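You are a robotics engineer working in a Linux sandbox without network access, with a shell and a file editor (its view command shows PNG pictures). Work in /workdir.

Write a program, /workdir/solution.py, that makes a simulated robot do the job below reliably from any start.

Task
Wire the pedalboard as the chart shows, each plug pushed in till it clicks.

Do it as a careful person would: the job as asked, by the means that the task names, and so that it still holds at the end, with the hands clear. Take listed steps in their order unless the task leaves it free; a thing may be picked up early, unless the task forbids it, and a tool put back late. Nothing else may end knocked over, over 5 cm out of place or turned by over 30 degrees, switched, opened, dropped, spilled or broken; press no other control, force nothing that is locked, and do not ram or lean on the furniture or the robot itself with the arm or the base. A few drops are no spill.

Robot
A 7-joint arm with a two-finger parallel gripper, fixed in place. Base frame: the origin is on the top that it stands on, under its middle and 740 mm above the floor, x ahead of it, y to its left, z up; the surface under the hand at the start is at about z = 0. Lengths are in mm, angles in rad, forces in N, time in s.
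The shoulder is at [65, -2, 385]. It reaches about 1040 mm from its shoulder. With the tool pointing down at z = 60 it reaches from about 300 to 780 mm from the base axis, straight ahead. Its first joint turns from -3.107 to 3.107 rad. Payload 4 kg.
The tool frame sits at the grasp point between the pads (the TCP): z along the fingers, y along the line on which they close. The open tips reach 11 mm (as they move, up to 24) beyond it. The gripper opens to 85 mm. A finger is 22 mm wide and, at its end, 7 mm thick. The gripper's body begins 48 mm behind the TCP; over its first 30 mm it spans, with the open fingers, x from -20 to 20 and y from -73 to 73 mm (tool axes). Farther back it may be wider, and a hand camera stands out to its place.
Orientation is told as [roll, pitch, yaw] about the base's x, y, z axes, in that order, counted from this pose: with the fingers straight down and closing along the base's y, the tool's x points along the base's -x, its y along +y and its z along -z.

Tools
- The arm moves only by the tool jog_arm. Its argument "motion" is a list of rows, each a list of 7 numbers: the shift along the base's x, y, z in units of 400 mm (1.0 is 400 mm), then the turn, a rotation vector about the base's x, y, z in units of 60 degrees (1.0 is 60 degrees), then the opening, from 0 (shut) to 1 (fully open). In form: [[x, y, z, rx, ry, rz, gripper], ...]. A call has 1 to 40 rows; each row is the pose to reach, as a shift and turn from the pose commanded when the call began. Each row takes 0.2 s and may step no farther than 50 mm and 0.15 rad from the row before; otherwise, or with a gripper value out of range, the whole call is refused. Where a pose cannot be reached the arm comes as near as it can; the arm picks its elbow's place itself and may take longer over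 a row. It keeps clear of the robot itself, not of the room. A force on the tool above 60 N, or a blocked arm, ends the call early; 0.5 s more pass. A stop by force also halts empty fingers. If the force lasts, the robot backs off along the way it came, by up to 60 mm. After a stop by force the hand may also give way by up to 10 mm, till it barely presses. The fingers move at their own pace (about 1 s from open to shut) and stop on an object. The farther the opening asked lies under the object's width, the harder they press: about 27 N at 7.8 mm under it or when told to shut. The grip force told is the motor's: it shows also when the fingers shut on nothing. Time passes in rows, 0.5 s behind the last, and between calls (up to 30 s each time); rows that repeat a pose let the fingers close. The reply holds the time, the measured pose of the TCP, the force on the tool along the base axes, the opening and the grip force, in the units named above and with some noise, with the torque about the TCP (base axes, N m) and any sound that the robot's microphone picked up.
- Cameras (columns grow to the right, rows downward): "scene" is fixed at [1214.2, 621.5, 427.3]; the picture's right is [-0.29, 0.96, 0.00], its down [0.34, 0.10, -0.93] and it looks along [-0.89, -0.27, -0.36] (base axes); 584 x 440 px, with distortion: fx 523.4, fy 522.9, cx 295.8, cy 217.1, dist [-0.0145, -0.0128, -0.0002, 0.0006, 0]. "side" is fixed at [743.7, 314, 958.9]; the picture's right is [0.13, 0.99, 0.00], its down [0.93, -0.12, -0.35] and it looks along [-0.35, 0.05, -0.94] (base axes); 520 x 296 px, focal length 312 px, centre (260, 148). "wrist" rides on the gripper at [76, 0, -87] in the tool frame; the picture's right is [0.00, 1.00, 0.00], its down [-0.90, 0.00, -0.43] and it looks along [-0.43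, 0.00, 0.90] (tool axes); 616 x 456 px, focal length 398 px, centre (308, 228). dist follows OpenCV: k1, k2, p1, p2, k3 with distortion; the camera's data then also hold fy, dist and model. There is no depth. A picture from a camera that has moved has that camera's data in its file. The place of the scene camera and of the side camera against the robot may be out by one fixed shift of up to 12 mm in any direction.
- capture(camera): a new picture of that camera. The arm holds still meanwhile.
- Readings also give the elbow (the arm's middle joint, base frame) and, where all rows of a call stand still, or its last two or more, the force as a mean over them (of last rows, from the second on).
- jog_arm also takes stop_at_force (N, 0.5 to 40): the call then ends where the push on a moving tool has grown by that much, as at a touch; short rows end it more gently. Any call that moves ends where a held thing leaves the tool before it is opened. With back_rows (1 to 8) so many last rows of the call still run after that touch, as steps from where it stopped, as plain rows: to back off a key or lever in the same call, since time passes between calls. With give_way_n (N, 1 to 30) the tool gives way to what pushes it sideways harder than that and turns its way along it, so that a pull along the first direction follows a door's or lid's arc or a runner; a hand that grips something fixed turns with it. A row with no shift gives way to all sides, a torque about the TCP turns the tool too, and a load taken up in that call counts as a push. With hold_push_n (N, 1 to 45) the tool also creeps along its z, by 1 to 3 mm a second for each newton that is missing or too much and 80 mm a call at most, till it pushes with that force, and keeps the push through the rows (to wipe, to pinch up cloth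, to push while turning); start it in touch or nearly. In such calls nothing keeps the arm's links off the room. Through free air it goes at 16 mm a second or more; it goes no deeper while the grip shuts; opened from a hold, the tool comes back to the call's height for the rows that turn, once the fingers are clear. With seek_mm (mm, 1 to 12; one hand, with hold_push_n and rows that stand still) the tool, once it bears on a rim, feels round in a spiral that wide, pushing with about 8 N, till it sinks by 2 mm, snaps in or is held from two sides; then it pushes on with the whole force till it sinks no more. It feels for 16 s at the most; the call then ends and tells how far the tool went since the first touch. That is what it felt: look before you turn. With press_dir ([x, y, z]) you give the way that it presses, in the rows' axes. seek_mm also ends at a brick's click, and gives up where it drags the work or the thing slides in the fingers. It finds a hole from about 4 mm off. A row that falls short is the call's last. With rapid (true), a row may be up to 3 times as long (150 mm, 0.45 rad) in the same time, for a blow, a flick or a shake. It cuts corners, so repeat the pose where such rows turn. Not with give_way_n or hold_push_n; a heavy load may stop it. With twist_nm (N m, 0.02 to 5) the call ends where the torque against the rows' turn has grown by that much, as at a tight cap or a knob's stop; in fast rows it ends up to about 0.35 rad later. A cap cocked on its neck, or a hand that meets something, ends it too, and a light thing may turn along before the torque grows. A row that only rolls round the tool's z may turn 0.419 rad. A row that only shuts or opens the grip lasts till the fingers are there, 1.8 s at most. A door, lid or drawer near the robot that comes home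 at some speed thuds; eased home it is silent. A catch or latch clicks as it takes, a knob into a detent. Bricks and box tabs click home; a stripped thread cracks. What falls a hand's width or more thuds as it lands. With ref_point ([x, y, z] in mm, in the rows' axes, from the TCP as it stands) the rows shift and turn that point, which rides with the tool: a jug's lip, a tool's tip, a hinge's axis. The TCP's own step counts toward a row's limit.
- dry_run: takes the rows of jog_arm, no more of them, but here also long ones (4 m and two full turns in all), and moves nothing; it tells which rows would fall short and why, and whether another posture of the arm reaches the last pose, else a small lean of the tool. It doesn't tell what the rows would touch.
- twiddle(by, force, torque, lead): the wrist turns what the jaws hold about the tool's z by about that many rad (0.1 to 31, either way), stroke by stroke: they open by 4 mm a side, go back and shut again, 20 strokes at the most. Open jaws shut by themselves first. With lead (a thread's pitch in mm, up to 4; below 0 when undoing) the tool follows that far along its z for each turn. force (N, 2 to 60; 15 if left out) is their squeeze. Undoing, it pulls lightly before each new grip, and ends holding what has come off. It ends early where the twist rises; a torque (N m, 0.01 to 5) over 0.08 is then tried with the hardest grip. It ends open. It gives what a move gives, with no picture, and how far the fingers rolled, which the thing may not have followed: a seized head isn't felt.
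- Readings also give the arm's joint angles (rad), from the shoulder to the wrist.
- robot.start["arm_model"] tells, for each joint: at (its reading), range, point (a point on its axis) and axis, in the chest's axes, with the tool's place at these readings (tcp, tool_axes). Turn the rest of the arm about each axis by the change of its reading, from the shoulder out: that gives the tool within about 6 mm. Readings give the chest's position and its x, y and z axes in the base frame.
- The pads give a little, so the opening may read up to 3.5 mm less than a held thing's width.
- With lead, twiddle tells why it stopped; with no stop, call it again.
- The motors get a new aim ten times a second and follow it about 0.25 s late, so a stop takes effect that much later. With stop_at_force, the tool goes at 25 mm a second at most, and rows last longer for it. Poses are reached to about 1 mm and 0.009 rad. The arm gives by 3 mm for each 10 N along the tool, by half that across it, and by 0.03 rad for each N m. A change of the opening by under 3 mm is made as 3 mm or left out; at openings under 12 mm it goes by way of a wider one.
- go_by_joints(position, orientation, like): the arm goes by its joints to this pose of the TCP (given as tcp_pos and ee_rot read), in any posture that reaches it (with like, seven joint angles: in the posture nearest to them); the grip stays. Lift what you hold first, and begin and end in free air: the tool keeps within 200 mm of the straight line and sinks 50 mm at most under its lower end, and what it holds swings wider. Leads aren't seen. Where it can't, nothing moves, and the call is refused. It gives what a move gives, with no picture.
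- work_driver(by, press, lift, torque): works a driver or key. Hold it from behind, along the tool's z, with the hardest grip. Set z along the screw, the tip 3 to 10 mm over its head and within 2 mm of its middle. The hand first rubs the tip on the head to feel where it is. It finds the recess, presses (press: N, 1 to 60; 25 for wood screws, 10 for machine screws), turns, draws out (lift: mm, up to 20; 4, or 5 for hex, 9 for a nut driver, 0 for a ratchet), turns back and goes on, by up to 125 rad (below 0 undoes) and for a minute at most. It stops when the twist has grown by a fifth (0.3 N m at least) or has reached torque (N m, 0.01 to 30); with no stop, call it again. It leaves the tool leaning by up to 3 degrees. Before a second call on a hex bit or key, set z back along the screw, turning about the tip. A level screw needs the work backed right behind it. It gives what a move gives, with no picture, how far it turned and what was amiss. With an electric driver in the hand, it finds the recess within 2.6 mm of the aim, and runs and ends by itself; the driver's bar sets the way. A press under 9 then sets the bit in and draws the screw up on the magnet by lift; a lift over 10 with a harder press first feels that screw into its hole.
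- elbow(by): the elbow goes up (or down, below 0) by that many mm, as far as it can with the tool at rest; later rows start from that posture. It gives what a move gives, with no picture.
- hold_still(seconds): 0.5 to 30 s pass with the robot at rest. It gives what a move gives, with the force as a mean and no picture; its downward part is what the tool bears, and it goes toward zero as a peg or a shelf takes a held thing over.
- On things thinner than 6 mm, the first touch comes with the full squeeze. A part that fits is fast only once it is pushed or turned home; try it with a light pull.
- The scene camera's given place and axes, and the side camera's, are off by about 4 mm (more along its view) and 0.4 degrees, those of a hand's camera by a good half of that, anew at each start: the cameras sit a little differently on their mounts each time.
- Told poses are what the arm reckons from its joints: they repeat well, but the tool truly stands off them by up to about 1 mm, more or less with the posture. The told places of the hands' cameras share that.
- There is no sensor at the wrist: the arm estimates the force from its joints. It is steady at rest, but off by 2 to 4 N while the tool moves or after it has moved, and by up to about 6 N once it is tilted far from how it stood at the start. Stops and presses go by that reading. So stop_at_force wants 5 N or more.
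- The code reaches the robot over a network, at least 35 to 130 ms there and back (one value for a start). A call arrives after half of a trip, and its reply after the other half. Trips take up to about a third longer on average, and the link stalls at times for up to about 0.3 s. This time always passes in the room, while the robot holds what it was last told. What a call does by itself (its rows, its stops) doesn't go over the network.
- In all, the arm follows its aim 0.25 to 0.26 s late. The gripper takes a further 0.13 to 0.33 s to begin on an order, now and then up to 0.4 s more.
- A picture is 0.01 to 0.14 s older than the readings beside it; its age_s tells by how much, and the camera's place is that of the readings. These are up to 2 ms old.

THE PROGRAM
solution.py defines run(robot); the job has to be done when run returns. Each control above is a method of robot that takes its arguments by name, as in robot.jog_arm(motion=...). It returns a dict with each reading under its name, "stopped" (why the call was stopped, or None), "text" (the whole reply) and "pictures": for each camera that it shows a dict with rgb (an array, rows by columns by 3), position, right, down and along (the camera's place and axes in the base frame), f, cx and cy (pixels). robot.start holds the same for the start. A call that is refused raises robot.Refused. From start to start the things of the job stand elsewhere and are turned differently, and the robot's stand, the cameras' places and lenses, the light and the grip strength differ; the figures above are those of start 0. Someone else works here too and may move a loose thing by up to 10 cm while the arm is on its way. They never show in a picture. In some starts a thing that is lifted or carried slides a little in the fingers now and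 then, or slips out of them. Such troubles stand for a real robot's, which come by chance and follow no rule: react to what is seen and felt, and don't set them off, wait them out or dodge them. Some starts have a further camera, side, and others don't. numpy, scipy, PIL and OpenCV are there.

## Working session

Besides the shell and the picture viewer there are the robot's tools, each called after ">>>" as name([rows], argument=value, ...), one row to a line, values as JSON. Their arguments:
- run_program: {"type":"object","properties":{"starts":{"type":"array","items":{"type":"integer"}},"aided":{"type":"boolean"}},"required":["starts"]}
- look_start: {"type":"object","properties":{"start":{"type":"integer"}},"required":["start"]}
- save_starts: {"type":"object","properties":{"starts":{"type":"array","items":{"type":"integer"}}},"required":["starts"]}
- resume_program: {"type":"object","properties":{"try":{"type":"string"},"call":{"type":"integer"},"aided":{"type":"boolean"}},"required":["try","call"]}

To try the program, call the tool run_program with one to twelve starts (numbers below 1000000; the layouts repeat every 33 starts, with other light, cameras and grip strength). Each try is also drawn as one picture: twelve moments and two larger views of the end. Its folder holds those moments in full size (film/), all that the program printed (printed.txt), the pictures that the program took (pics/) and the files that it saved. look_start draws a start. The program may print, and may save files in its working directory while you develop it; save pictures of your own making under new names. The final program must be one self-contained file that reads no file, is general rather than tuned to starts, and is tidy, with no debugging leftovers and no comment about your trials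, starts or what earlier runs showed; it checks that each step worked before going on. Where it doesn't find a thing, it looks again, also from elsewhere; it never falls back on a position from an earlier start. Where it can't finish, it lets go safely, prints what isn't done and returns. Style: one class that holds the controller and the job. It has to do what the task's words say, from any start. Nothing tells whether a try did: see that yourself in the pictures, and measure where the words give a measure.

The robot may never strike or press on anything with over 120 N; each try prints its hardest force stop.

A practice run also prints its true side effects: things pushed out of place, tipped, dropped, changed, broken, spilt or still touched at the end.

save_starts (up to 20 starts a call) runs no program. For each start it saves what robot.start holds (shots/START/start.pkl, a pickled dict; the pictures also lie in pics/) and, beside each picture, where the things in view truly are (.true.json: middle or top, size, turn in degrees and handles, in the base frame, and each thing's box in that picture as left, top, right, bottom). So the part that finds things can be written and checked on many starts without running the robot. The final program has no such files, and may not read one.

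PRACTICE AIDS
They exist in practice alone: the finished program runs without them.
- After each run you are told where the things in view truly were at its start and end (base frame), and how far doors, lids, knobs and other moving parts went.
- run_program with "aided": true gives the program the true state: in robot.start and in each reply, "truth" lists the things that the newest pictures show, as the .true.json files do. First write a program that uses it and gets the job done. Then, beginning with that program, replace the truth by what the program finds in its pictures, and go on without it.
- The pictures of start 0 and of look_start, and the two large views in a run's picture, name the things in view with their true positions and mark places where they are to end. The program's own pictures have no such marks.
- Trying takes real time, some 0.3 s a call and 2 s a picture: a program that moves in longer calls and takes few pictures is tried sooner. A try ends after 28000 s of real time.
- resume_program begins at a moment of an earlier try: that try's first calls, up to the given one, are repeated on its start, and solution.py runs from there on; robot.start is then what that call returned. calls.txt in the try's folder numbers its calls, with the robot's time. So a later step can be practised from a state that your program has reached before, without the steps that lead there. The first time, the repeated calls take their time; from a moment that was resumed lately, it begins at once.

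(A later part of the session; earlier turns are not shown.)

```bash
cd /workdir && wc -l core.py && sed -n 1,420p core.py
```

```text
1134 core.py
"""Wires a pedalboard as its chart shows, guided by the wrist camera.

Lengths are in mm and angles in rad. The board frame (u, n, z) has its origin on the table under
the middle of the pedals' front faces: u runs along the row of pedals and n into the jacks.
A plug's own axis counts from the middle of its barrel towards the tip of its pin.
"""
import itertools

import cv2
import numpy as np
from scipy.optimize import least_squares
from scipy.spatial.transform import Rotation

UP = np.array([0., 0., 1.])
AHEAD = np.array([0., 1., 0.])
DEG = np.pi / 180

# The arm and the hand (tool frame).
TOOL_DOWN = np.diag([-1., 1., -1.])
WRIST = np.array([0., 0., -309.5])
CAMERA = np.array([76., 0., -87.])
WRIST_REACH = (265., 714.)
TIPS = 24.3
OPEN = 85.

# The pedals and the leads.
SLOTS = (np.arange(6) - 2.5) * 82
JACKS = (SLOTS[:, None] + [-18, 18]).ravel()
JACK_Z = 44.
PIN = 30.
TIP = 49.
LYING_Z = 7.
PEDAL_HUES = {'red': (-14, 12, .55), 'orange': (18, 38, .62), 'green': (105, 170, .33),
              'blue': (192, 232, .38), 'purple': (248, 300, .3)}
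PEDAL_COLOURS = (*PEDAL_HUES, 'white')
LEAD_HUES = {'red': (-25, 16), 'yellow': (30, 65), 'green': (80, 175), 'blue': (190, 255)}
LEAD_COLOURS = (*LEAD_HUES, 'white')
LEAD_SIGNALS = {'red': (1.5, -1.1, 0), 'yellow': (.3, 1.2, -1.1), 'green': (-1.3, 1.9, 0), 'blue': (-1.1, 0, 1.6),
                'white': (.6, .6, .6)}

# Places to grip a plug, with their cost. Only those on the barrel serve to plug it in.
PLACES = ((-3, 0), (-7, .2), (1, .3), (-10, .6), (-30, 5.5), (34, 5))
CORD_COST = 9
# Ways to hold the tool: forward lean, roll, extra room from the shoulder, opening; cost.
STANCES = [(lean * DEG, roll, margin, opening, a + b + c) for lean, a in ((10, 0), (3, .4), (24, 3), (34, 4))
           for roll, margin, b in ((0, 0, 0), (0, 40, .9), (-12, 0, 1.5), (12, 0, 1.5), (-22, 0, 2.5), (22, 0, 2.5))
           for opening, c in ((23, 0), (18, .7))]
# Ways in: where the fingers come down (along, across) before they brush hanging cords aside; cost.
ENTRIES = [(0, 0, 0)] + [(side * a, side * b, cost) for side in (-1, 1) for a, b, cost in (
    (0, 12, .6), (0, 23, 1), (0, 34, 1.5), (12, 0, 1), (23, 0, 1.6), (34, 0, 2.2))]
BRUSH_Z = 19.


def turn(vector):
    return Rotation.from_rotvec(vector).as_matrix()


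def rotvec(matrix):
    return Rotation.from_matrix(matrix).as_rotvec()


def wrap(angle):
    return (angle + np.pi) % (2 * np.pi) - np.pi


def heading(angle):
    return np.stack([np.cos(angle), np.sin(angle), np.zeros_like(angle)], -1)


def unit(vector):
    return vector / np.linalg.norm(vector, axis=-1, keepdims=True)


def ramp(x, low, high):
    return np.clip((x - low) / (high - low), 0, 1)


def grid(*axes):
    return np.stack(np.meshgrid(*axes, indexing='ij'), -1).reshape(-1, len(axes)).astype(float)


def radius(place):
    """Radius of a plug at a place on its axis: pin, barrel, boot or cord."""
    return np.select([place > 19.3, place > -19, place > -35.3], [3.2, 7., 4.7 + (place + 19) * .095], 2.5)


def pointing(plugs):
    """The axes of plugs, each given as u, n, z, heading and, if it slopes, its pitch below the level."""
    pitch = plugs[..., 4:].sum(-1, keepdims=True)
    return heading(plugs[..., 3]) * np.cos(pitch) - UP * np.sin(pitch)


def climb(score, starts, steps, scales):
    """Hill-climbs every row of starts; returns the rows and their scores, the best first."""
    moves = grid(*[[0, -1, 1]] * starts.shape[1]) * steps
    for scale in scales:
        trials = starts[:, None] + scale * moves
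        scores = score(trials.reshape(-1, starts.shape[1])).reshape(len(starts), -1)
        starts, scores = trials[np.arange(len(starts)), scores.argmax(1)], scores.max(1)
    order = np.argsort(-scores)
    return starts[order], scores[order]


class Wiring:
    """The controller and the job."""

    def __init__(self, robot):
        self.robot = robot
        self.reply = robot.start
        self.aim = self.pose()
        self.opening = OPEN
        self.shoulder = np.array(robot.start['chest position']) + [robot.start['arm_model']['point'][0][0], 0, 0]
        self.mount = np.zeros(6)    # shift and turn of the wrist camera from its told place
        self.board = None           # x, y and yaw of the board frame
        self.pedals = None          # colour of each pedal, from the left
        self.tint = None            # colour cast of the bare table
        self.heard = []
        self.lying = {}             # lead colour: its loose plugs as last seen, rows of u, n, z, heading
        self.plugged = {}           # jack: colour of the plug whose pin is in it
        self.clicked = set()
        self.hold = None            # the held plug in the tool frame: x, y, z of its barrel, and its tilt

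    # ---- Frames and motion

    def world(self, points, board=None):
        x, y, yaw = self.board if board is None else board
        return np.asarray(points, float) @ turn(UP * yaw).T + [x, y, 0]

    def local(self, points):
        x, y, yaw = self.board
        return (np.asarray(points, float) - [x, y, 0]) @ turn(UP * yaw)

    def pose(self):
        attitude = Rotation.from_euler('xyz', self.reply['ee_rot']).as_matrix() @ TOOL_DOWN
        return np.array(self.reply['tcp_pos'], float), attitude

    def note(self, reply):
        if 'tcp_pos' in reply:
            self.reply = reply
        if reply.get('heard'):
            self.heard.append(str(reply['heard']))
        return reply

    @staticmethod
    def rows(steps):
        return [[*map(float, shift / 400), *map(float, spin / (60 * DEG)), float(opening / OPEN)]
                for shift, spin, opening in steps]

    def jog(self, steps, **options):
        """Sends (shift, turn, opening) steps, counted from the commanded pose; False if they were stopped."""
        self.opening = steps[-1][2]
        return not self.note(self.robot.jog_arm(motion=self.rows(steps), **options))['stopped']

    def reachable(self, position, attitude, above=100):
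        """Whether the arm can come down to a pose from so far above."""
        spin = rotvec(attitude @ self.aim[1].T)
        steps = [(position + height * UP - self.aim[0], spin, 23) for height in (above, 0)]
        short_rows = str(self.note(self.robot.dry_run(motion=self.rows(steps))).get('would fall short')).split('(')[0]
        return '2' not in short_rows

    def nudge(self, shift, step, **options):
        count = int(max(1, np.ceil(np.linalg.norm(shift) / step)))
        self.aim = self.aim[0] + shift, self.aim[1]
        return self.jog([(shift * (i + 1) / count, 0 * UP, self.opening) for i in range(count)], **options)

    def grip(self, opening):
        self.jog([(0 * UP, 0 * UP, opening)])

    def move(self, *legs, **options):
        """Goes along legs of (position, attitude, opening, longest step); True if it arrived."""
        path = []
        position, attitude = self.aim
        for goal, goal_attitude, opening, step in legs:
            spin = rotvec(goal_attitude @ attitude.T)
            count = int(max(1, np.ceil(np.linalg.norm(goal - position) / step), np.ceil(np.linalg.norm(spin) / .14)))
            path += [(position + (goal - position) * share, turn(spin * share) @ attitude, opening)
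                     for share in np.arange(1, count + 1) / count]
            position, attitude = goal, goal_attitude
        while path:
            (start, start_attitude), steps = self.aim, []
            while path and len(steps) < 40 and np.linalg.norm(rotvec(path[0][1] @ start_attitude.T)) < 2.8:
                position, attitude, opening = path.pop(0)
                steps.append((position - start, rotvec(attitude @ start_attitude.T), opening))
            self.aim = position, attitude
            if not self.jog(steps, **options):
                self.aim = self.pose()
                return False
        reached, reached_attitude = self.pose()
        slack, twist = reached - position, rotvec(reached_attitude @ attitude.T)
        self.aim = (position + slack * (1 - 1 / max(np.linalg.norm(slack), 1)),
                    turn(twist * (1 - .01 / max(np.linalg.norm(twist), .01))) @ attitude)
        return np.linalg.norm(slack) < 6 and np.linalg.norm(twist) < .08

    def attitude(self, point, way, lean, carried, roll=0, margin=0):
        """Tool attitude for a heading and a forward lean, as near the roll (degrees) as the arm's reach allows."""
        ahead = heading(self.board[2] + way)
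        upright = turn(np.cross(ahead, UP) * lean) @ turn(UP * (self.board[2] + way)) @ TOOL_DOWN
        rolls = np.array(sorted(range(-40, 41), key=lambda angle: abs(angle - roll))) * DEG
        attitudes = turn(rolls[:, None] * ahead) @ upright
        reach = np.linalg.norm(self.world(point) + attitudes @ (WRIST - carried) - self.shoulder, axis=1)
        return attitudes[np.argmin(abs(reach - np.clip(reach, WRIST_REACH[0] + margin, WRIST_REACH[1])))]

    def leg(self, point, way=90 * DEG, lean=0., carried=0 * UP, opening=OPEN, step=48, low_margin=0):
        """The leg that takes a point of the tool frame to a point of the board frame."""
        attitude = self.attitude(point, way, lean, carried, margin=np.interp(point[2], [32, 40], [low_margin, 0]))
        return self.world(point) - attitude @ carried, attitude, opening, step

    def travel(self, leg):
        """Goes through free air, by way of another posture where the straight way is barred."""
        if self.move(leg):
            return
        try:
            angles = Rotation.from_matrix(leg[1] @ TOOL_DOWN).as_euler('xyz')
            self.note(self.robot.go_by_joints(position=leg[0].tolist(), orientation=angles.tolist()))
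            self.aim = self.pose()
        except self.robot.Refused:
            pass

    def withdraw(self):
        """Draws the fingers up out of the cords, and shakes off one that clings."""
        for sway in (0, 12, -24, 12):
            position, attitude = self.aim
            back = attitude[:, 2] / attitude[2, 2]
            goal = position + sway * attitude[:, 1] + back * max(122 - position[2], 0)
            if self.move((goal, attitude, self.opening, 8), stop_at_force=9):
                return True
            self.nudge(-8 * UP * (self.aim[0][2] > 60), 8)
            self.grip(self.opening + 6)
        return False

    # ---- Cameras

    def look(self):
        view = dict(self.note(self.robot.capture(camera='wrist'))['pictures']['wrist'], tool=self.pose())
        position, attitude = view['tool']
        tips = np.interp(self.reply['grip_width'], [20, OPEN], [TIPS, 12])
        view['clear_rows'] = int(self.project(view, position + attitude @ [11, 0, tips])[1]) - 3
        return view

    def frame(self, view, mount=None):
        centre, axes = np.array(view['position']), np.array([view['right'], view['down'], view['along']])
        if 'tool' not in view:
            return centre, axes
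        mount = self.mount if mount is None else mount
        return centre + mount[:3] @ axes, turn(mount[3:]) @ axes

    def project(self, view, points, mount=None):
        centre, axes = self.frame(view, mount)
        rays = (points - centre) @ axes.T
        depth = np.maximum(rays[..., 2], 1.)
        x, y = rays[..., 0] / depth, rays[..., 1] / depth
        if 'dist' in view:
            k1, k2, p1, p2, k3 = view['dist']
            r = np.minimum(x * x + y * y, 1.5)
            x, y = x * k + 2 * p1 * x * y + p2 * (r + 2 * x * x), y * k + 2 * p2 * x * y + p1 * (r + 2 * y * y)
        return np.stack([view['cx'] + view['f'] * x, view['cy'] + view.get('fy', view['f']) * y], -1)

    def sample(self, view, image, points, mode=cv2.INTER_LINEAR, outside=0):
        """The image's values at a table of points of the base frame."""
        pixels = self.project(view, points).astype(np.float32)
        return np.concatenate([cv2.remap(image, part[..., 0], part[..., 1], mode, borderValue=outside)
                               for part in np.array_split(pixels, len(pixels) // 30000 + 1)])

    def in_sight(self, view, points):
        pixels = self.project(view, points)
        return ((pixels > 1) & (pixels < [view['rgb'].shape[1] - 2, view['clear_rows']])).all(-1)

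    # ---- The board and the chart

    def paints(self, view):
        """Labels each pixel: 0 nothing, then the pedal colours in their order, then 7 for dark."""
        if 'paints' not in view:
            rgb = view['rgb'].astype(np.float32) / 255
            bright = np.median(rgb[rgb.mean(-1) >= np.percentile(rgb.mean(-1), 85)], 0)
            hue, saturation, value = cv2.split(cv2.cvtColor(rgb * (bright.mean() / bright) ** .5, cv2.COLOR_RGB2HSV))
            value = value / np.percentile(value, 90)
            labels = np.zeros(hue.shape, np.uint8)
            labels[value < .4] = 7
            labels[(saturation < .25) & (value > .7)] = 6
            for k, (low, high, least) in enumerate(PEDAL_HUES.values()):
                labels[((hue - low) % 360 < high - low) & (saturation > least) & (value > (.45 if k < 2 else .25))] = k + 1
            view['paints'] = labels
        return view['paints']

    def pedal_shares(self, view, boards, spots):
        """For each board pose and pedal, the share of the given spots that shows each label."""
        u, n, z = (np.array(spots, float) + SLOTS[:, None, None] * [1, 0, 0]).reshape(-1, 3).T
        x, y, yaw = boards.T[..., None]
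        points = np.stack(np.broadcast_arrays(x + np.cos(yaw) * u - np.sin(yaw) * n,
                                              y + np.sin(yaw) * u + np.cos(yaw) * n, z), -1)
        labels = self.sample(view, self.paints(view), points, cv2.INTER_NEAREST).reshape(len(boards), len(SLOTS), -1)
        return np.stack([(labels == k).mean(-1) for k in range(1, 8)], -1)

    def search_board(self, view):
        """Finds six pedals of different colours on a dark plank; returns the pose, its merit and the colours."""
        def merit(boards, body, plank):
            return (self.pedal_shares(view, boards, body)[..., :6].max(1).sum(-1)
                    + .5 * self.pedal_shares(view, boards, plank)[..., 6].sum(-1))

        labels = self.paints(view)
        coloured = cv2.dilate(((labels > 0) & (labels < 6)).astype(np.uint8), np.ones((9, 9), np.uint8))
        places = grid(np.arange(-900, 1000, 14), np.arange(-950, 950, 14), [50])
        places = places[(self.sample(view, coloured, places[:, None], cv2.INTER_NEAREST)[:, 0] > 0)
                        & (np.hypot(*places[:, :2].T) < 1000)]
        boards = (places[:, None] * [1, 1, 0] + np.arange(0, 360, 4)[:, None] * DEG * UP).reshape(-1, 3)
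        to_camera = view['position'][:2] - boards[:, :2]
        boards = boards[to_camera[:, 0] * np.sin(boards[:, 2]) > to_camera[:, 1] * np.cos(boards[:, 2])]
        if not len(boards):
            return None, 0, None
        rough = np.concatenate([merit(part, [(0, 0, 36), (0, 40, 74), (0, 85, 74)], [(0, 0, 14)])
                                for part in np.array_split(boards, len(boards) // 20000 + 1)])
        body = np.r_[grid([-29, 0, 29], [0], [31, 45]), grid([-28, 28], [6, 45, 75, 108], [74])]
        boards, merits = climb(lambda trials: merit(trials, body, grid([-35, 0, 35], [0], [10, 20])),
                               boards[np.argsort(-rough)[:40]], [1, 1, .004], (8, 5, 3, 2, 1))
        return boards[0], merits[0], self.pedal_shares(view, boards[:1], body)[0, :, :6].argmax(1)

    def find_jacks(self, view, reach):
        """The empty jacks that show within reach of where they are expected: their numbers and pixels."""
        us = np.arange(-240 - reach, 240 + reach, .5)
        zs = np.arange(JACK_Z - 12 - reach, JACK_Z + 12 + reach, .5)
        face = self.world(np.stack(np.broadcast_arrays(us[None], 0., zs[:, None]), -1))
        pale = np.log(self.sample(view, view['rgb'].min(-1).astype(np.float32), face, cv2.INTER_CUBIC).clip(0) + 25)
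        x, y = np.meshgrid(*[np.arange(-18, 19) / 2] * 2)
        r, angle = np.hypot(x, y), np.arctan2(y, x)

        def mean(weights):
            return cv2.filter2D(pale, -1, (weights / weights.sum()).astype(np.float32))

        def summit(before, at, after):
            return .25 * (before - after) / (before - 2 * at + after - 1e-9)

        band = np.clip(1.6 - abs(r - 5.5), 0, 1)
        whole = np.min([mean(band * (abs(wrap(angle - k * np.pi / 4)) < .45)) for k in range(8)], 0)
        whole -= mean(np.clip(3 - r, 0, 1))
        contrast = mean(band) - mean(np.clip(3.8 - r, 0, 1))
        peaks = (contrast == cv2.dilate(contrast, np.ones((13, 13)))) & (whole > .3)
        rings = np.array([(us[j] + summit(*contrast[i, j - 1:j + 2]), zs[i] + summit(*contrast[i - 1:i + 2, j]),
                           whole[i, j]) for i, j in np.argwhere(peaks[1:-1, 1:-1]) + 1]).reshape(-1, 3)
        best, jacks, chosen = 0, np.zeros(0, int), np.zeros(0, int)
        warps = np.linspace(-.002, .002, 5) * reach
        for (u, z, _), anchor in itertools.product(rings, JACKS):
            if max(abs(u - anchor), abs(z - JACK_Z)) > reach:
                continue
            for slope, stretch in itertools.product(warps, 1 + warps):
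                gaps = np.hypot(rings[:, :1] - u - (JACKS - anchor) * stretch, rings[:, 1:2] - z - (JACKS - anchor) * slope)
                hits = np.nonzero(gaps.min(0) < 3.5)[0]
                merit = (rings[gaps.argmin(0)[hits], 2] * (1 - gaps.min(0)[hits] / 7)).sum()
                if merit > best:
                    best, jacks, chosen = merit, hits, gaps.argmin(0)[hits]
        return jacks, self.project(view, self.world(np.c_[rings[chosen, 0], 0 * chosen, rings[chosen, 1]]))

    def adjust(self, sightings, spread, calibrate=False):
        """Fits the board's pose, and with calibrate the camera's mount too, to (view, jacks, pixels)."""
        centres = np.c_[JACKS, 0 * JACKS, JACK_Z + 0 * JACKS]

        def misfit(x):
            mount = x[3:] if calibrate else self.mount
            parts = [(self.project(view, self.world(centres[jacks], x[:3]), mount) - pixels).ravel() / .6
                     for view, jacks, pixels in sightings]
            return np.concatenate(parts + [(x[:3] - self.board) / [spread, spread, spread / 300],
                                           mount / [2.5, 2.5, 2.5, .005, .005, .005]])

        fit = least_squares(misfit, np.r_[self.board, self.mount] if calibrate else self.board,
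                            loss='soft_l1', x_scale='jac').x
        self.board = fit[:3]
        if calibrate:
            self.mount = fit[3:]

    def front_view(self, u, n, z, least_jacks):
        """Finds the board afresh in a picture that takes in the chart too; returns the sighting, or None."""
        self.travel(self.leg([u, n, z], lean=35 * DEG))
        view = self.look()
        board, merit, pedals = self.search_board(view)
        if merit < 5.5 or (self.pedals is not None and (pedals != self.pedals).any()):
            return None
        self.board = board
        sighting = (view, *self.find_jacks(view, 25))
        self.adjust([sighting], 30)
        if self.pedals is None and (len(set(pedals)) < len(SLOTS) or len(sighting[1]) < least_jacks):
            return None
        self.pedals = pedals
        return sighting

    def find_board(self):
        for place in ((0, -120, 312, 11), (0, -170, 340, 11), (-90, -140, 330, 11), (90, -140, 330, 11), (0, -200, 380, 6)):
            sighting = self.front_view(*place)
            if sighting:
                return sighting
        raise LookupError('the pedalboard was not found')

    def follow_plugs(self, view):
        """Updates the board's pose if the seated plugs in a view show that it has slid."""
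        jacks = [jack for jack in self.clicked if self.in_sight(view, self.world([JACKS[jack], -30, JACK_Z]))]
        if len(jacks) < 3:
            return

        def score(slides):
            u, n, yaw = slides.T
            return np.mean([self.likeness(view, self.plugged[jack], np.c_[
                JACKS[jack] + u, PIN - TIP + n + JACKS[jack] * yaw, JACK_Z + 0 * u, np.pi / 2 + yaw]) for jack in jacks], 0)

        slides = grid(np.arange(-15, 16, 5), np.arange(-25, 26, 5), np.arange(-.09, .1, .03))
        slides, scores = climb(score, slides[np.argsort(-score(slides))[:4]], [1, 1, .006], (3, 2, 1, .5))
        u, n, yaw = slides[0]
        if scores[0] > .4 and np.hypot(u, n + JACKS[jacks] * yaw).max() > 6:
            self.board = self.world([u, n, 0]) + UP * (self.board[2] + yaw)

    def follow_board(self, view):
        """Updates the board's pose from the plugs and jacks in a view; False if it is not near where it was."""
        self.follow_plugs(view)
        jacks, pixels = self.find_jacks(view, 14)
        if len(jacks):
            self.adjust([(view, jacks, pixels)], 5)
        spots = grid([-30, 30], [0], [31, 40, 49, 58, 67])
        seen = self.in_sight(view, self.world(spots[2] + SLOTS[:, None] * [1, 0, 0] + [30, 0, -20]))
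        seen &= self.pedals < len(PEDAL_HUES)
        shares = self.pedal_shares(view, self.board[None], spots)[0, np.arange(len(SLOTS)), self.pedals]
        if seen.any() and shares[seen].mean() < .4:
            return False
```

```bash
cd /workdir && sed -n 420,800p core.py
```

```text
            return False
        for jack in jacks:
            self.plugged.pop(jack, None)
            self.clicked.discard(jack)
        return True

    def read_chart(self, view):
        """The chart's lines as pairs of pedals (from, to), told by the colours of its labels; None if unclear."""
        labels = self.paints(view).copy()
        corners = self.project(view, self.world(grid([-300, 300], [-100, 122], [0, 74])))
        cv2.fillConvexPoly(labels, cv2.convexHull(corners.astype(np.int32)), 0)
        origin, right, behind = self.project(view, self.world([[0, 200, 130], [100, 200, 130], [0, 230, 200]]))
        to_chart = np.linalg.inv(np.c_[right - origin, behind - origin])
        columns = ([], [])
        for colour in range(len(PEDAL_HUES)):
            mask = (labels == colour + 1).astype(np.uint8)
            for operation, size in ((cv2.MORPH_OPEN, 2), (cv2.MORPH_CLOSE, 25), (cv2.MORPH_OPEN, 3)):
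                mask = cv2.morphologyEx(mask, operation, np.ones((size, size), np.uint8))
            for outline in cv2.findContours(mask, cv2.RETR_EXTERNAL, cv2.CHAIN_APPROX_SIMPLE)[0]:
                centre, size, _ = cv2.minAreaRect(outline)
                if 60 < max(size) < 220 and 12 < min(size) < 50 and cv2.contourArea(outline) > .5 * np.prod(size):
                    across, up = to_chart @ (centre - origin)
                    columns[int(across > 0)].append((up, int(np.argmax(self.pedals == colour))))
        white = int(np.argmax(self.pedals == len(PEDAL_HUES)))
        heights = sorted(up for column in columns for up, _ in column)
        rows = [up for up, below in zip(heights, [-np.inf] + heights) if up - below > .22]
        lines = [tuple(next((pedal for up, pedal in column if 0 <= up - row < .25), white) for column in columns)
                 for row in rows]
        chain = list({source for source, _ in lines} - {sink for _, sink in lines})
        for _ in lines:
            chain += [sink for source, sink in lines if [source] == chain[-1:]][:1]
        return lines if sorted(chain) == list(range(len(SLOTS))) and len(lines) == len(SLOTS) - 1 else None

    def spot_board(self):
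        """A rough pose of the board, from the fixed cameras or else by looking round with the wrist camera."""
        def views():
            yield from (dict(self.robot.start['pictures'][camera]) for camera in ('scene', 'side')
                        if camera in self.robot.start['pictures'])
            for bearing in np.array([45, 5, -35, 85]) * DEG:
                way = bearing + 70 * DEG
                attitude = turn(np.cross(heading(way), UP) * 15 * DEG) @ turn(UP * way) @ TOOL_DOWN
                self.travel((520 * heading(bearing - 10 * DEG) + 430 * UP, attitude, OPEN, 48))
                yield self.look()

        for view in views():
            board, merit, _ = self.search_board(view)
            if merit > 6:
                return board
        raise LookupError('the pedalboard was not found')

    def survey(self):
        """Finds the board, calibrates the wrist camera on its jacks and returns the pairs of jacks to join."""
        self.board = self.spot_board()

        def bearing(point):
            return np.arctan2(*(point - self.shoulder)[1::-1])

        start, attitude = self.aim
        start, goal = np.r_[start[:2], max(start[2], 330)], self.world([-40, -120, 330])
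        spin = wrap(self.board[2] + np.pi / 2 - self.reply['ee_rot'][2])
        spin = min((spin + k * 2 * np.pi for k in (-1, 0, 1)),
                   key=lambda angle: abs(self.reply['joint angles'][6] + angle - bearing(goal) + bearing(start)))
        self.move(*[(start + (goal - start) * min(1, i / 2), turn(UP * spin * i / 4) @ attitude, OPEN, 48)
                    for i in range(5)])

        sightings = [self.find_board()]
        lines = self.read_chart(sightings[0][0])
        for place in ((0, -110, 312), (60, -130, 330), (-60, -130, 330), (0, -70, 300)):
            if lines is None:
                self.travel(self.leg(place, lean=49 * DEG))
                lines = self.read_chart(self.look())
        if lines is None:
            raise LookupError('the chart could not be read')
        for u, n, z, lean, way in ((110, -75, 190, 5, 115), (60, -110, 130, 40, 65),
                                   (-60, -110, 130, 40, 115), (-110, -75, 190, 5, 65)):
            self.travel(self.leg([u, n, z], way * DEG, lean * DEG))
            view = self.look()
            sightings.append((view, *self.find_jacks(view, 12)))
            self.adjust(sightings, 30, calibrate=True)
        return [tuple(sorted((2 * source + 1, 2 * sink))) for source, sink in lines]

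    # ---- Seeing plugs

    def masks(self, view):
        """Soft masks of the leads' colours and of the black boots, judged against the table."""
        if 'masks' in view:
            return view['masks']
        rgb = cv2.GaussianBlur(view['rgb'].astype(np.float32), (0, 0), .7)
        log = np.log(rgb + 8)
        light = log.mean(-1)
        tint = log - light[..., None]
        table = tint[:view['clear_rows']:4, ::4].reshape(-1, 3)
        if self.tint is None:
            spots = self.world(grid(np.arange(-250, 250, 5), np.arange(-250, -20, 5), [0]))
            self.tint = np.median(self.sample(view, tint, spots[self.in_sight(view, spots)][None])[0], 0)
        tint -= np.median(np.r_[table[np.linalg.norm(table - self.tint, axis=1) < .1], [self.tint]], 0).astype(np.float32)

        def surround(image, zero, gain):
            return (cv2.medianBlur(((image - zero) * gain).clip(0, 255).astype(np.uint8), 91) / gain + zero).astype(np.float32)

        cool = tint[..., 2] - tint[..., 0]
        cool -= surround(cool, 0, 500).clip(0, .08)
        light -= surround(light, 3.5, 100)
        vivid = ramp(np.linalg.norm(tint, axis=-1), .22, .4)
        hue = cv2.cvtColor(rgb / 255, cv2.COLOR_RGB2HSV)[..., 0]
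        masks = {colour: vivid * ((hue - low) % 360 < high - low) for colour, (low, high) in LEAD_HUES.items()}
        masks['white'] = cv2.morphologyEx((1 - vivid) * ramp(cool, .035, .08) * ramp(light, -.3, -.05),
                                          cv2.MORPH_OPEN, np.ones((3, 3), np.uint8))
        masks['leads'] = np.max(list(masks.values()), 0)
        masks['black'] = (1 - vivid) * ramp(-light, .35, .7) * ramp(cool, -.05, .05)
        view['masks'] = {name: mask[:view['clear_rows']] for name, mask in masks.items()}
        return view['masks']

    def likeness(self, view, colour, plugs):
        """How well each of the plugs matches the view, up to 1; other leads may cross it."""
        masks = self.masks(view)
        centre, axis = self.world(plugs[:, :3])[:, None], pointing(plugs)[:, None] @ turn(UP * self.board[2]).T
        across = unit(np.cross(axis, self.frame(view)[0] - centre))
        facing = np.cross(across, axis)

        def share(name, spots, hidden=0.):
            along, aside = spots[:, :1], spots[:, 1:]
            points = centre + along * axis + aside * across + np.sqrt((radius(along) ** 2 - aside ** 2).clip(0)) * facing
            found = self.sample(view, masks[name], points).mean(1)
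            if hidden:
                found /= 1 - .8 * self.sample(view, masks['leads'] - masks[colour], points).mean(1).clip(0, hidden)
            return found

        barrel = share(colour, grid([-17.5, -12, -6, 0, 6, 12, 17.5], [-5.5, 0, 5.5]), .45)
        beside = share(colour, np.r_[grid([-15, -5, 5, 15], [-8.5, 8.5]), grid([24], [-5, 0, 5]),
                                     grid([-25], [-6.5, 6.5]), grid([-21], [0])])
        boot = share('black', grid([-21, -25, -29, -33], [-2, 0, 2]), .6)
        return (barrel - .7 * beside) * (.45 + .35 * boot + .2 * share(colour, grid([-38, -42], [0]), .6))

    def find_plugs(self, view, colour):
        """The plugs of one colour that lie on the table in a view, from the left."""
        places = grid(np.arange(-440, 440, 4), np.arange(-400, 60, 4), [LYING_Z])
        places = places[self.in_sight(view, self.world(places)) & ((places[:, 1] < -8) | (abs(places[:, 0]) > 265))]
        filled = self.sample(view, self.masks(view)[colour], self.world(places[:, None] + grid([-4, 0, 4], [-4, 0, 4], [0])))
        places = places[filled.mean(1) > .45][:800]
        if not len(places):
            return []

        def score(trials):
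            return self.likeness(view, colour, np.insert(trials, 2, LYING_Z, 1))

        trials = (places[:, None] * [1, 1, 0] + np.arange(0, 360, 12)[:, None] * DEG * UP).reshape(-1, 3)
        trials, scores = climb(score, trials[np.argsort(-score(trials))[:90]], [1, 1, .035], (2.5, 1.5, 1, .6, .4))
        camera, plugs = self.local(self.frame(view)[0]), []
        for u, n, way in trials[scores > .42]:
            raised = camera + ([u, n, LYING_Z] - camera) * (camera[2] - JACK_Z) / (camera[2] - LYING_Z)
            in_jack = any(own == colour and abs(raised[0] - JACKS[jack]) < 9 and raised[1] > -52
                          for jack, own in self.plugged.items())
            whole = self.in_sight(view, self.world([u, n, LYING_Z] + heading(way) * [[-34], [34]])).all()
            if whole and not in_jack and all(np.hypot(u - plug[0], n - plug[1]) > 13 for plug in plugs):
                plugs.append(np.array([u, n, LYING_Z, way]))
        return sorted(plugs[:self.loose_count(colour)], key=lambda plug: plug[0])

    def loose_count(self, colour):
        return 2 - list(self.plugged.values()).count(colour)

    def overview(self, u, n=-180, z=320):
        """Looks down on the leads and the jacks, and keeps track of both."""
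        for _ in range(2):
            self.travel(self.leg([u, n, 0], carried=CAMERA + z * UP))
            view = self.look()
            if self.follow_board(view):
                break
            self.find_board()
        for colour in LEAD_COLOURS:
            plugs = self.find_plugs(view, colour) if self.loose_count(colour) else []
            if len(plugs) == self.loose_count(colour) or (plugs and colour not in self.lying):
                self.lying[colour] = plugs
        return view

    def locate(self, colour, side):
        """Finds the lead's leftmost (0) or rightmost (-1) loose plug; returns it with two views of it, or None."""
        def beside(plug):
            nearer = np.linalg.norm((self.world(plug[:3]) - self.shoulder)[:2]) > 520
            toward = np.sign(self.local(self.shoulder)[0] - plug[0])
            return plug[0] + 130 * (toward if nearer else -toward), min(plug[1] - 70, -160)

        places = [beside(plug) for plug in self.lying.get(colour, [])[::side or 1][:1]]
        found = []
        for place in places + [(0, -180, 400), (-170, -150), (150, -170), (0, -300, 380), (-230, -70, 300)]:
            wide = self.overview(*place)
            found = max(self.find_plugs(wide, colour), found, key=len)
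            if len(found) >= self.loose_count(colour):
                break
        if not found:
            return None
        self.lying[colour] = found
        plug = found[side]
        ends = self.world(plug[:3] + heading(plug[3]) * [[-45], [25]])
        if abs(self.local(wide['position'])[0] - plug[0]) < 80 or not self.in_sight(wide, ends).all():
            wide = self.overview(*beside(plug))
        self.travel(self.leg(plug[:3], carried=CAMERA + [-72, 0, 208]))
        top = self.look()
        plug = self.triangulate(colour, plug, wide, top)
        if plug is None:
            return None
        jack = int(np.argmin(abs(JACKS - plug[0])))
        if np.hypot(plug[0] - JACKS[jack], plug[2] - JACK_Z) < 5 and plug[1] > 4 - TIP and abs(plug[3] - np.pi / 2) < .2:
            self.plugged[jack] = colour
            return None
        return plug, (wide, top)

    def triangulate(self, colour, plug, wide, top):
        """Fits a plug's height and pitch too, since it may rest on cords; None if the two views don't agree."""
        def score(trials):
            height, pitch = trials[:, 2], trials[:, 4]
            sunk = (height < LYING_Z) | (height - TIP * np.sin(pitch) < 1) | (height + 35 * np.sin(pitch) < 1)
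            return (self.likeness(top, colour, trials) + self.likeness(wide, colour, trials)
                    - np.minimum(.02 * (height - LYING_Z), .12) - .15 * abs(pitch) - sunk)

        starts = []
        for view in (wide, top):
            near = [other for other in self.find_plugs(view, colour) if np.hypot(*(other - plug)[:2]) < 35]
            for other in sorted(near, key=lambda other: np.hypot(*(other - plug)[:2]))[:1] or [plug]:
                ray = np.r_[self.local(self.frame(view)[0]) - other[:3], 0]
                starts += [other + ray * height / ray[2] for height in range(0, 57, 7)]
        plugs, scores = climb(score, np.insert(starts, 4, 0, 1), [1, 1, 2, .035, .05], (2, 2, 2, 1, 1, .5, .3))
        if scores[0] < .8 or self.likeness(top, colour, plugs[:1])[0] < .3:
            return None
        return plugs[0] * [1, 1, 1, 1, plugs[0, 2] > LYING_Z + 3]

    def trace_cord(self, view, colour, plug):
        """Places (u, n, z, heading, pitch) on the cord behind a plug, where it shows in a view from above."""
        masks = self.masks(view)
        bends = np.repeat(grid(*[np.linspace(-.3, .3, 13)] * 3), 4, 1)
        ways = plug[3] + bends.cumsum(1)
        points = np.r_[plug[:2], LYING_Z] - 36 * heading(plug[3]) - 6 * heading(ways).cumsum(1)
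        shown = self.sample(view, np.maximum(masks[colour], .4 * masks['leads']), self.world(points))
        best = np.argmax(shown.mean(1) - .3 * abs(bends).mean(1))
        return np.c_[points[best], ways[best], 0 * ways[best]][shown[best] > .6]

    def jack_gap(self, view, jack):
        """How far the plug in a jack stands off its seat, or None if it doesn't show."""
        gaps = np.arange(-4, 28, .5)
        scores = np.max([self.likeness(view, self.plugged[jack], grid([JACKS[jack] + aside], PIN - TIP - gaps, [JACK_Z], [np.pi / 2]))
                         for aside in (-1, 0, 1)], 0)
        return gaps[scores > .93 * scores.max()].mean() if scores.max() > .4 else None

    def fit_held(self, view, colour):
        """Fits the held plug's outline to a view and updates the hold; returns how well it matches, up to 1."""
        position, attitude = view['tool']
        image = np.sqrt(view['rgb'].astype(np.float32))
        rims = [(place, angle * fan, size) for place, size, fan in ((-35.3, 2.5, 12), (-19, 4.7, 12), (19.3, 6.5, 22))
                for angle in range(-2, 3)]
        sides = grid([-33, -31, -29, -27, -25, -17, -15.5, 10, 13, 16], [-90, 90])
        place, angle, size = np.r_[rims, np.c_[sides, radius(sides[:, 0])]].T[..., None]
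        is_rim = abs(angle) < 90
        signals = np.where(~is_rim & (place < -19), LEAD_SIGNALS['white'],
                           np.where(place == -19, 1, -1) * LEAD_SIGNALS[colour])
        offsets = np.arange(-12, 12.1, .15)

        def outline(hold):
            centre, axis = position + attitude @ hold[:3], attitude @ [-np.cos(hold[3]), 0, np.sin(hold[3])]
            across = unit(np.cross(axis, self.frame(view)[0] - centre))
            points = centre + place * axis + size * (np.sin(angle * DEG) * across + np.cos(angle * DEG) * np.cross(across, axis))
            return points, np.where(is_rim, axis, np.sign(angle) * across)

        def edges(points, ways):
            profiles = self.sample(view, image, points[:, None] + offsets[:, None] * ways[:, None])
            return (cv2.GaussianBlur(np.gradient(profiles, axis=1), (0, 1), 1.6) * signals[:, None]).sum(-1).clip(0)

        def agreed(strengths):
            return offsets[cv2.blur(cv2.dilate(strengths, np.ones((1, 9))).prod(0)[None], (9, 1)).argmax()]

        results = []
        for tilt in (0, -.08, .08, -.16, .16, -.26, .26):
            hold = self.hold + [0, 0, 0, tilt]
            points, ways = outline(hold)
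            hold[:3] += agreed(np.sqrt(edges(points, ways)[:15]).reshape(3, 5, -1).mean(1)) * ways[0] @ attitude
            points, ways = outline(hold)
            boot = edges(points, ways)[15:25].reshape(5, 2, -1).mean(0) * (abs(offsets) < 4)
            hold[:3] += agreed(np.array([boot[0], boot[1, ::-1]])) * ways[15] @ attitude
            for reach in (1.5, .8, .6):
                points, ways = outline(hold)
                strength = edges(points, ways)
                near = (strength * np.exp(-.5 * (offsets / reach) ** 2)).argmax(1)[:, None] + np.arange(-4, 5)
                near = near.clip(0, len(offsets) - 1)
                peaks = np.take_along_axis(strength, near, 1) + 1e-3
                found = self.project(view, points + np.average(offsets[near], 1, peaks ** 4)[:, None] * ways)
                normals = unit(self.project(view, points + ways) - self.project(view, points))
                weights = ramp(peaks[:, 4], .02, .1) * np.where(is_rim[:, 0], ramp(peaks[:, 4] / (strength.max(1) + 1e-3), 0, .5), 1)

                def misfit(trial):
                    gaps = 2 * weights * ((self.project(view, outline(trial)[0]) - found) * normals).sum(1)
                    return np.r_[gaps / (1 + gaps ** 2 / 4) ** .3, (trial - self.hold) / [8, 2, 1, .06]]

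                fit = least_squares(misfit, hold, x_scale=[1, 1, 1, .02])
                hold = fit.x
            match = (weights * np.exp(-.5 * (fit.fun[:-4] / 1.5) ** 2)).reshape(7, 5).mean(1)
            results.append((match[:3].prod() ** .33 * (1 + match[3:].mean()) / 2 - .2 * abs(hold[3] - self.hold[3]), hold))
        match, self.hold = max(results, key=lambda result: result[0])
        return match

    def held_colours(self, view, spots):
        """For each vivid lead colour, which of the spots (along, aside) on the held plug show it."""
        position, attitude = view['tool']
        axes = np.array([[-np.cos(self.hold[3]), 0, np.sin(self.hold[3])], [0, 1, 0]])
        points = position + (self.hold[:3] + spots @ axes) @ attitude.T
        rgb = self.sample(view, cv2.GaussianBlur(view['rgb'].astype(np.float32), (0, 0), 1), points)
        hue, saturation, value = cv2.split(cv2.cvtColor(rgb / 255, cv2.COLOR_RGB2HSV))
        return {colour: ((hue - low) % 360 < high - low) & (value > .1) & (saturation > (.35 if low > 70 else .5))
                for colour, (low, high) in LEAD_HUES.items()}

    def fouled(self, view, colour, jack):
        """Whether the held plug is another lead's, or another lead's cord lies across its pin."""
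        barrel = self.held_colours(view, grid([-16, -14, -12], [-3, 0, 3])[None])
        pin = self.held_colours(view, grid(np.arange(25, 50), np.arange(-4, 5)).reshape(25, 9, 2))
        pedal = PEDAL_COLOURS[self.pedals[jack // 2]]
        alike = {pedal, 'red', 'yellow'} if pedal == 'orange' else {pedal}
        return any(barrel[other].mean() > .6 or (other not in alike and (pin[other].mean(1) > .75).sum() > 1)
                   for other in LEAD_HUES if other != colour)

    def faces(self, view, jack):
        """Updates the board's pose from a close view; True if the pedal ahead has the jack's colour."""
        jacks, pixels = self.find_jacks(view, 9)
        if len(jacks):
            self.adjust([(view, jacks, pixels)], 4)
        spots = self.world(grid(JACKS[jack] + np.array([-7, 7]), [0], JACK_Z + np.array([-6, 6])))
        rgb = np.median(self.sample(view, view['rgb'], spots[None])[0], 0).astype(np.float32)
        hue, saturation, _ = cv2.cvtColor(rgb[None, None] / 255, cv2.COLOR_RGB2HSV)[0, 0]
        colour = PEDAL_COLOURS[self.pedals[jack // 2]]
        gaps = {name: abs((hue - (low + high) / 2 + 180) % 360 - 180) - (high - low) / 2
                for name, (low, high, _) in PEDAL_HUES.items()}
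        if colour not in gaps:
            return saturation < (.55 if gaps['orange'] < 15 else .33)
        return gaps[colour] < max(min(gaps.values()), 0) + 12

    # ---- Picking and laying down

    def clutter(self, view, colour, plug, cord):
        """Mask of everything in a view that is not table, less the given plug and the stretch of cord behind it."""
        masks = self.masks(view)

        def stripe(plug, start, end, size):
            axis = pointing(plug)
            ring = grid([-1, 0, 1], [-1, 0, 1], [-1, 0, 1])
            ring = unit(ring[ring.any(1)]) * size
            points = np.concatenate([plug[:3] + axis * place + ring for place in (start, end)])
            mask = np.zeros(masks['black'].shape, np.float32)
            return cv2.fillConvexPoly(mask, cv2.convexHull(np.rint(self.project(view, self.world(points))).astype(np.int32)), 1)

        own = np.max([stripe(plug, -17, 17, 9.5), stripe(plug, -42, 48, 6.5)] + [stripe(spot, -3, 3, 6.5) for spot in cord], 0)
        pin = stripe(plug, 20, 48, 6.5)
        foreign = np.max([masks[other] * (1 - pin * (other == 'white')) for other in LEAD_COLOURS if other != colour], 0)
        parts = [foreign, np.maximum(masks[colour], masks['black'] * .8) * (1 - own)]
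        parts += [stripe(other, 22, 46, 3.2) for plugs in self.lying.values() for other in plugs
                  if np.hypot(*(other[:2] - plug[:2])) > 13]
        return cv2.GaussianBlur(ramp(np.max(parts, 0), .3, .8), (0, 0), 1)

    def collides(self, position, attitude, opening):
        """Whether the fingers or the hand would meet the board or a plug in a jack."""
        x, y, height = grid([-1, 0, 1], np.linspace(-1, 1, 13), np.arange(0, 100, 6)).T
        x = x * np.interp(height, [37, 45, 70, 100], [11, 14, 20, 25])
        y = y * (opening / 2 + np.interp(height, [0, 25, 45, 58, 100], [7, 14, 31, 31, 40]))
        u, n, z = self.local(position + np.c_[x, y, TIPS - height] @ attitude.T).T
        by_plug = (abs(u[:, None] - JACKS[list(self.plugged)]) < 9).any(1)
        return ((abs(u) < 258) & (n > -2) & (z < 88) | by_plug & (n > -55) & (abs(z - JACK_Z) < 9)).any()

    def plan_grip(self, plug, cord, occupied, failed):
        """Chooses the grip and the way in that keep the fingers clearest of other plugs and cords."""
        axis = np.r_[pointing(plug), 0, 0]
        holds = [(place, plug + place * axis, float(radius(np.array(place))), cost) for place, cost in PLACES]
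        holds += [('cord', spot, 2.5, CORD_COST) for spot in cord[1::2]]
        grips = []
        for (place, spot, size, cost), (lean, roll, margin, opening, extra) in itertools.product(holds, STANCES):
            attitude = self.attitude(spot[:3], spot[3], lean - spot[4], 21 * UP, roll, margin)

            def lowest(half_width):
                return 11 * abs(attitude[2, 0]) + (half_width + 7) * abs(attitude[2, 1])

            opening -= 1.4 * (7 - size)
            depth = min((spot[2] - .3 - lowest(size)) / -attitude[2, 2], 10)
            position = self.world(spot[:3]) - (TIPS - depth) * attitude[:, 2]
            bite = depth + 8 * abs(np.tan(lean))
            firm = size == 7 and bite > 2.2 and lean < 20 * DEG
            cost += extra + 4 * ramp(-bite, -4.5, 1) + 2 * (size == 7 and not firm) + 10 * (place == 'cord') * lean
```

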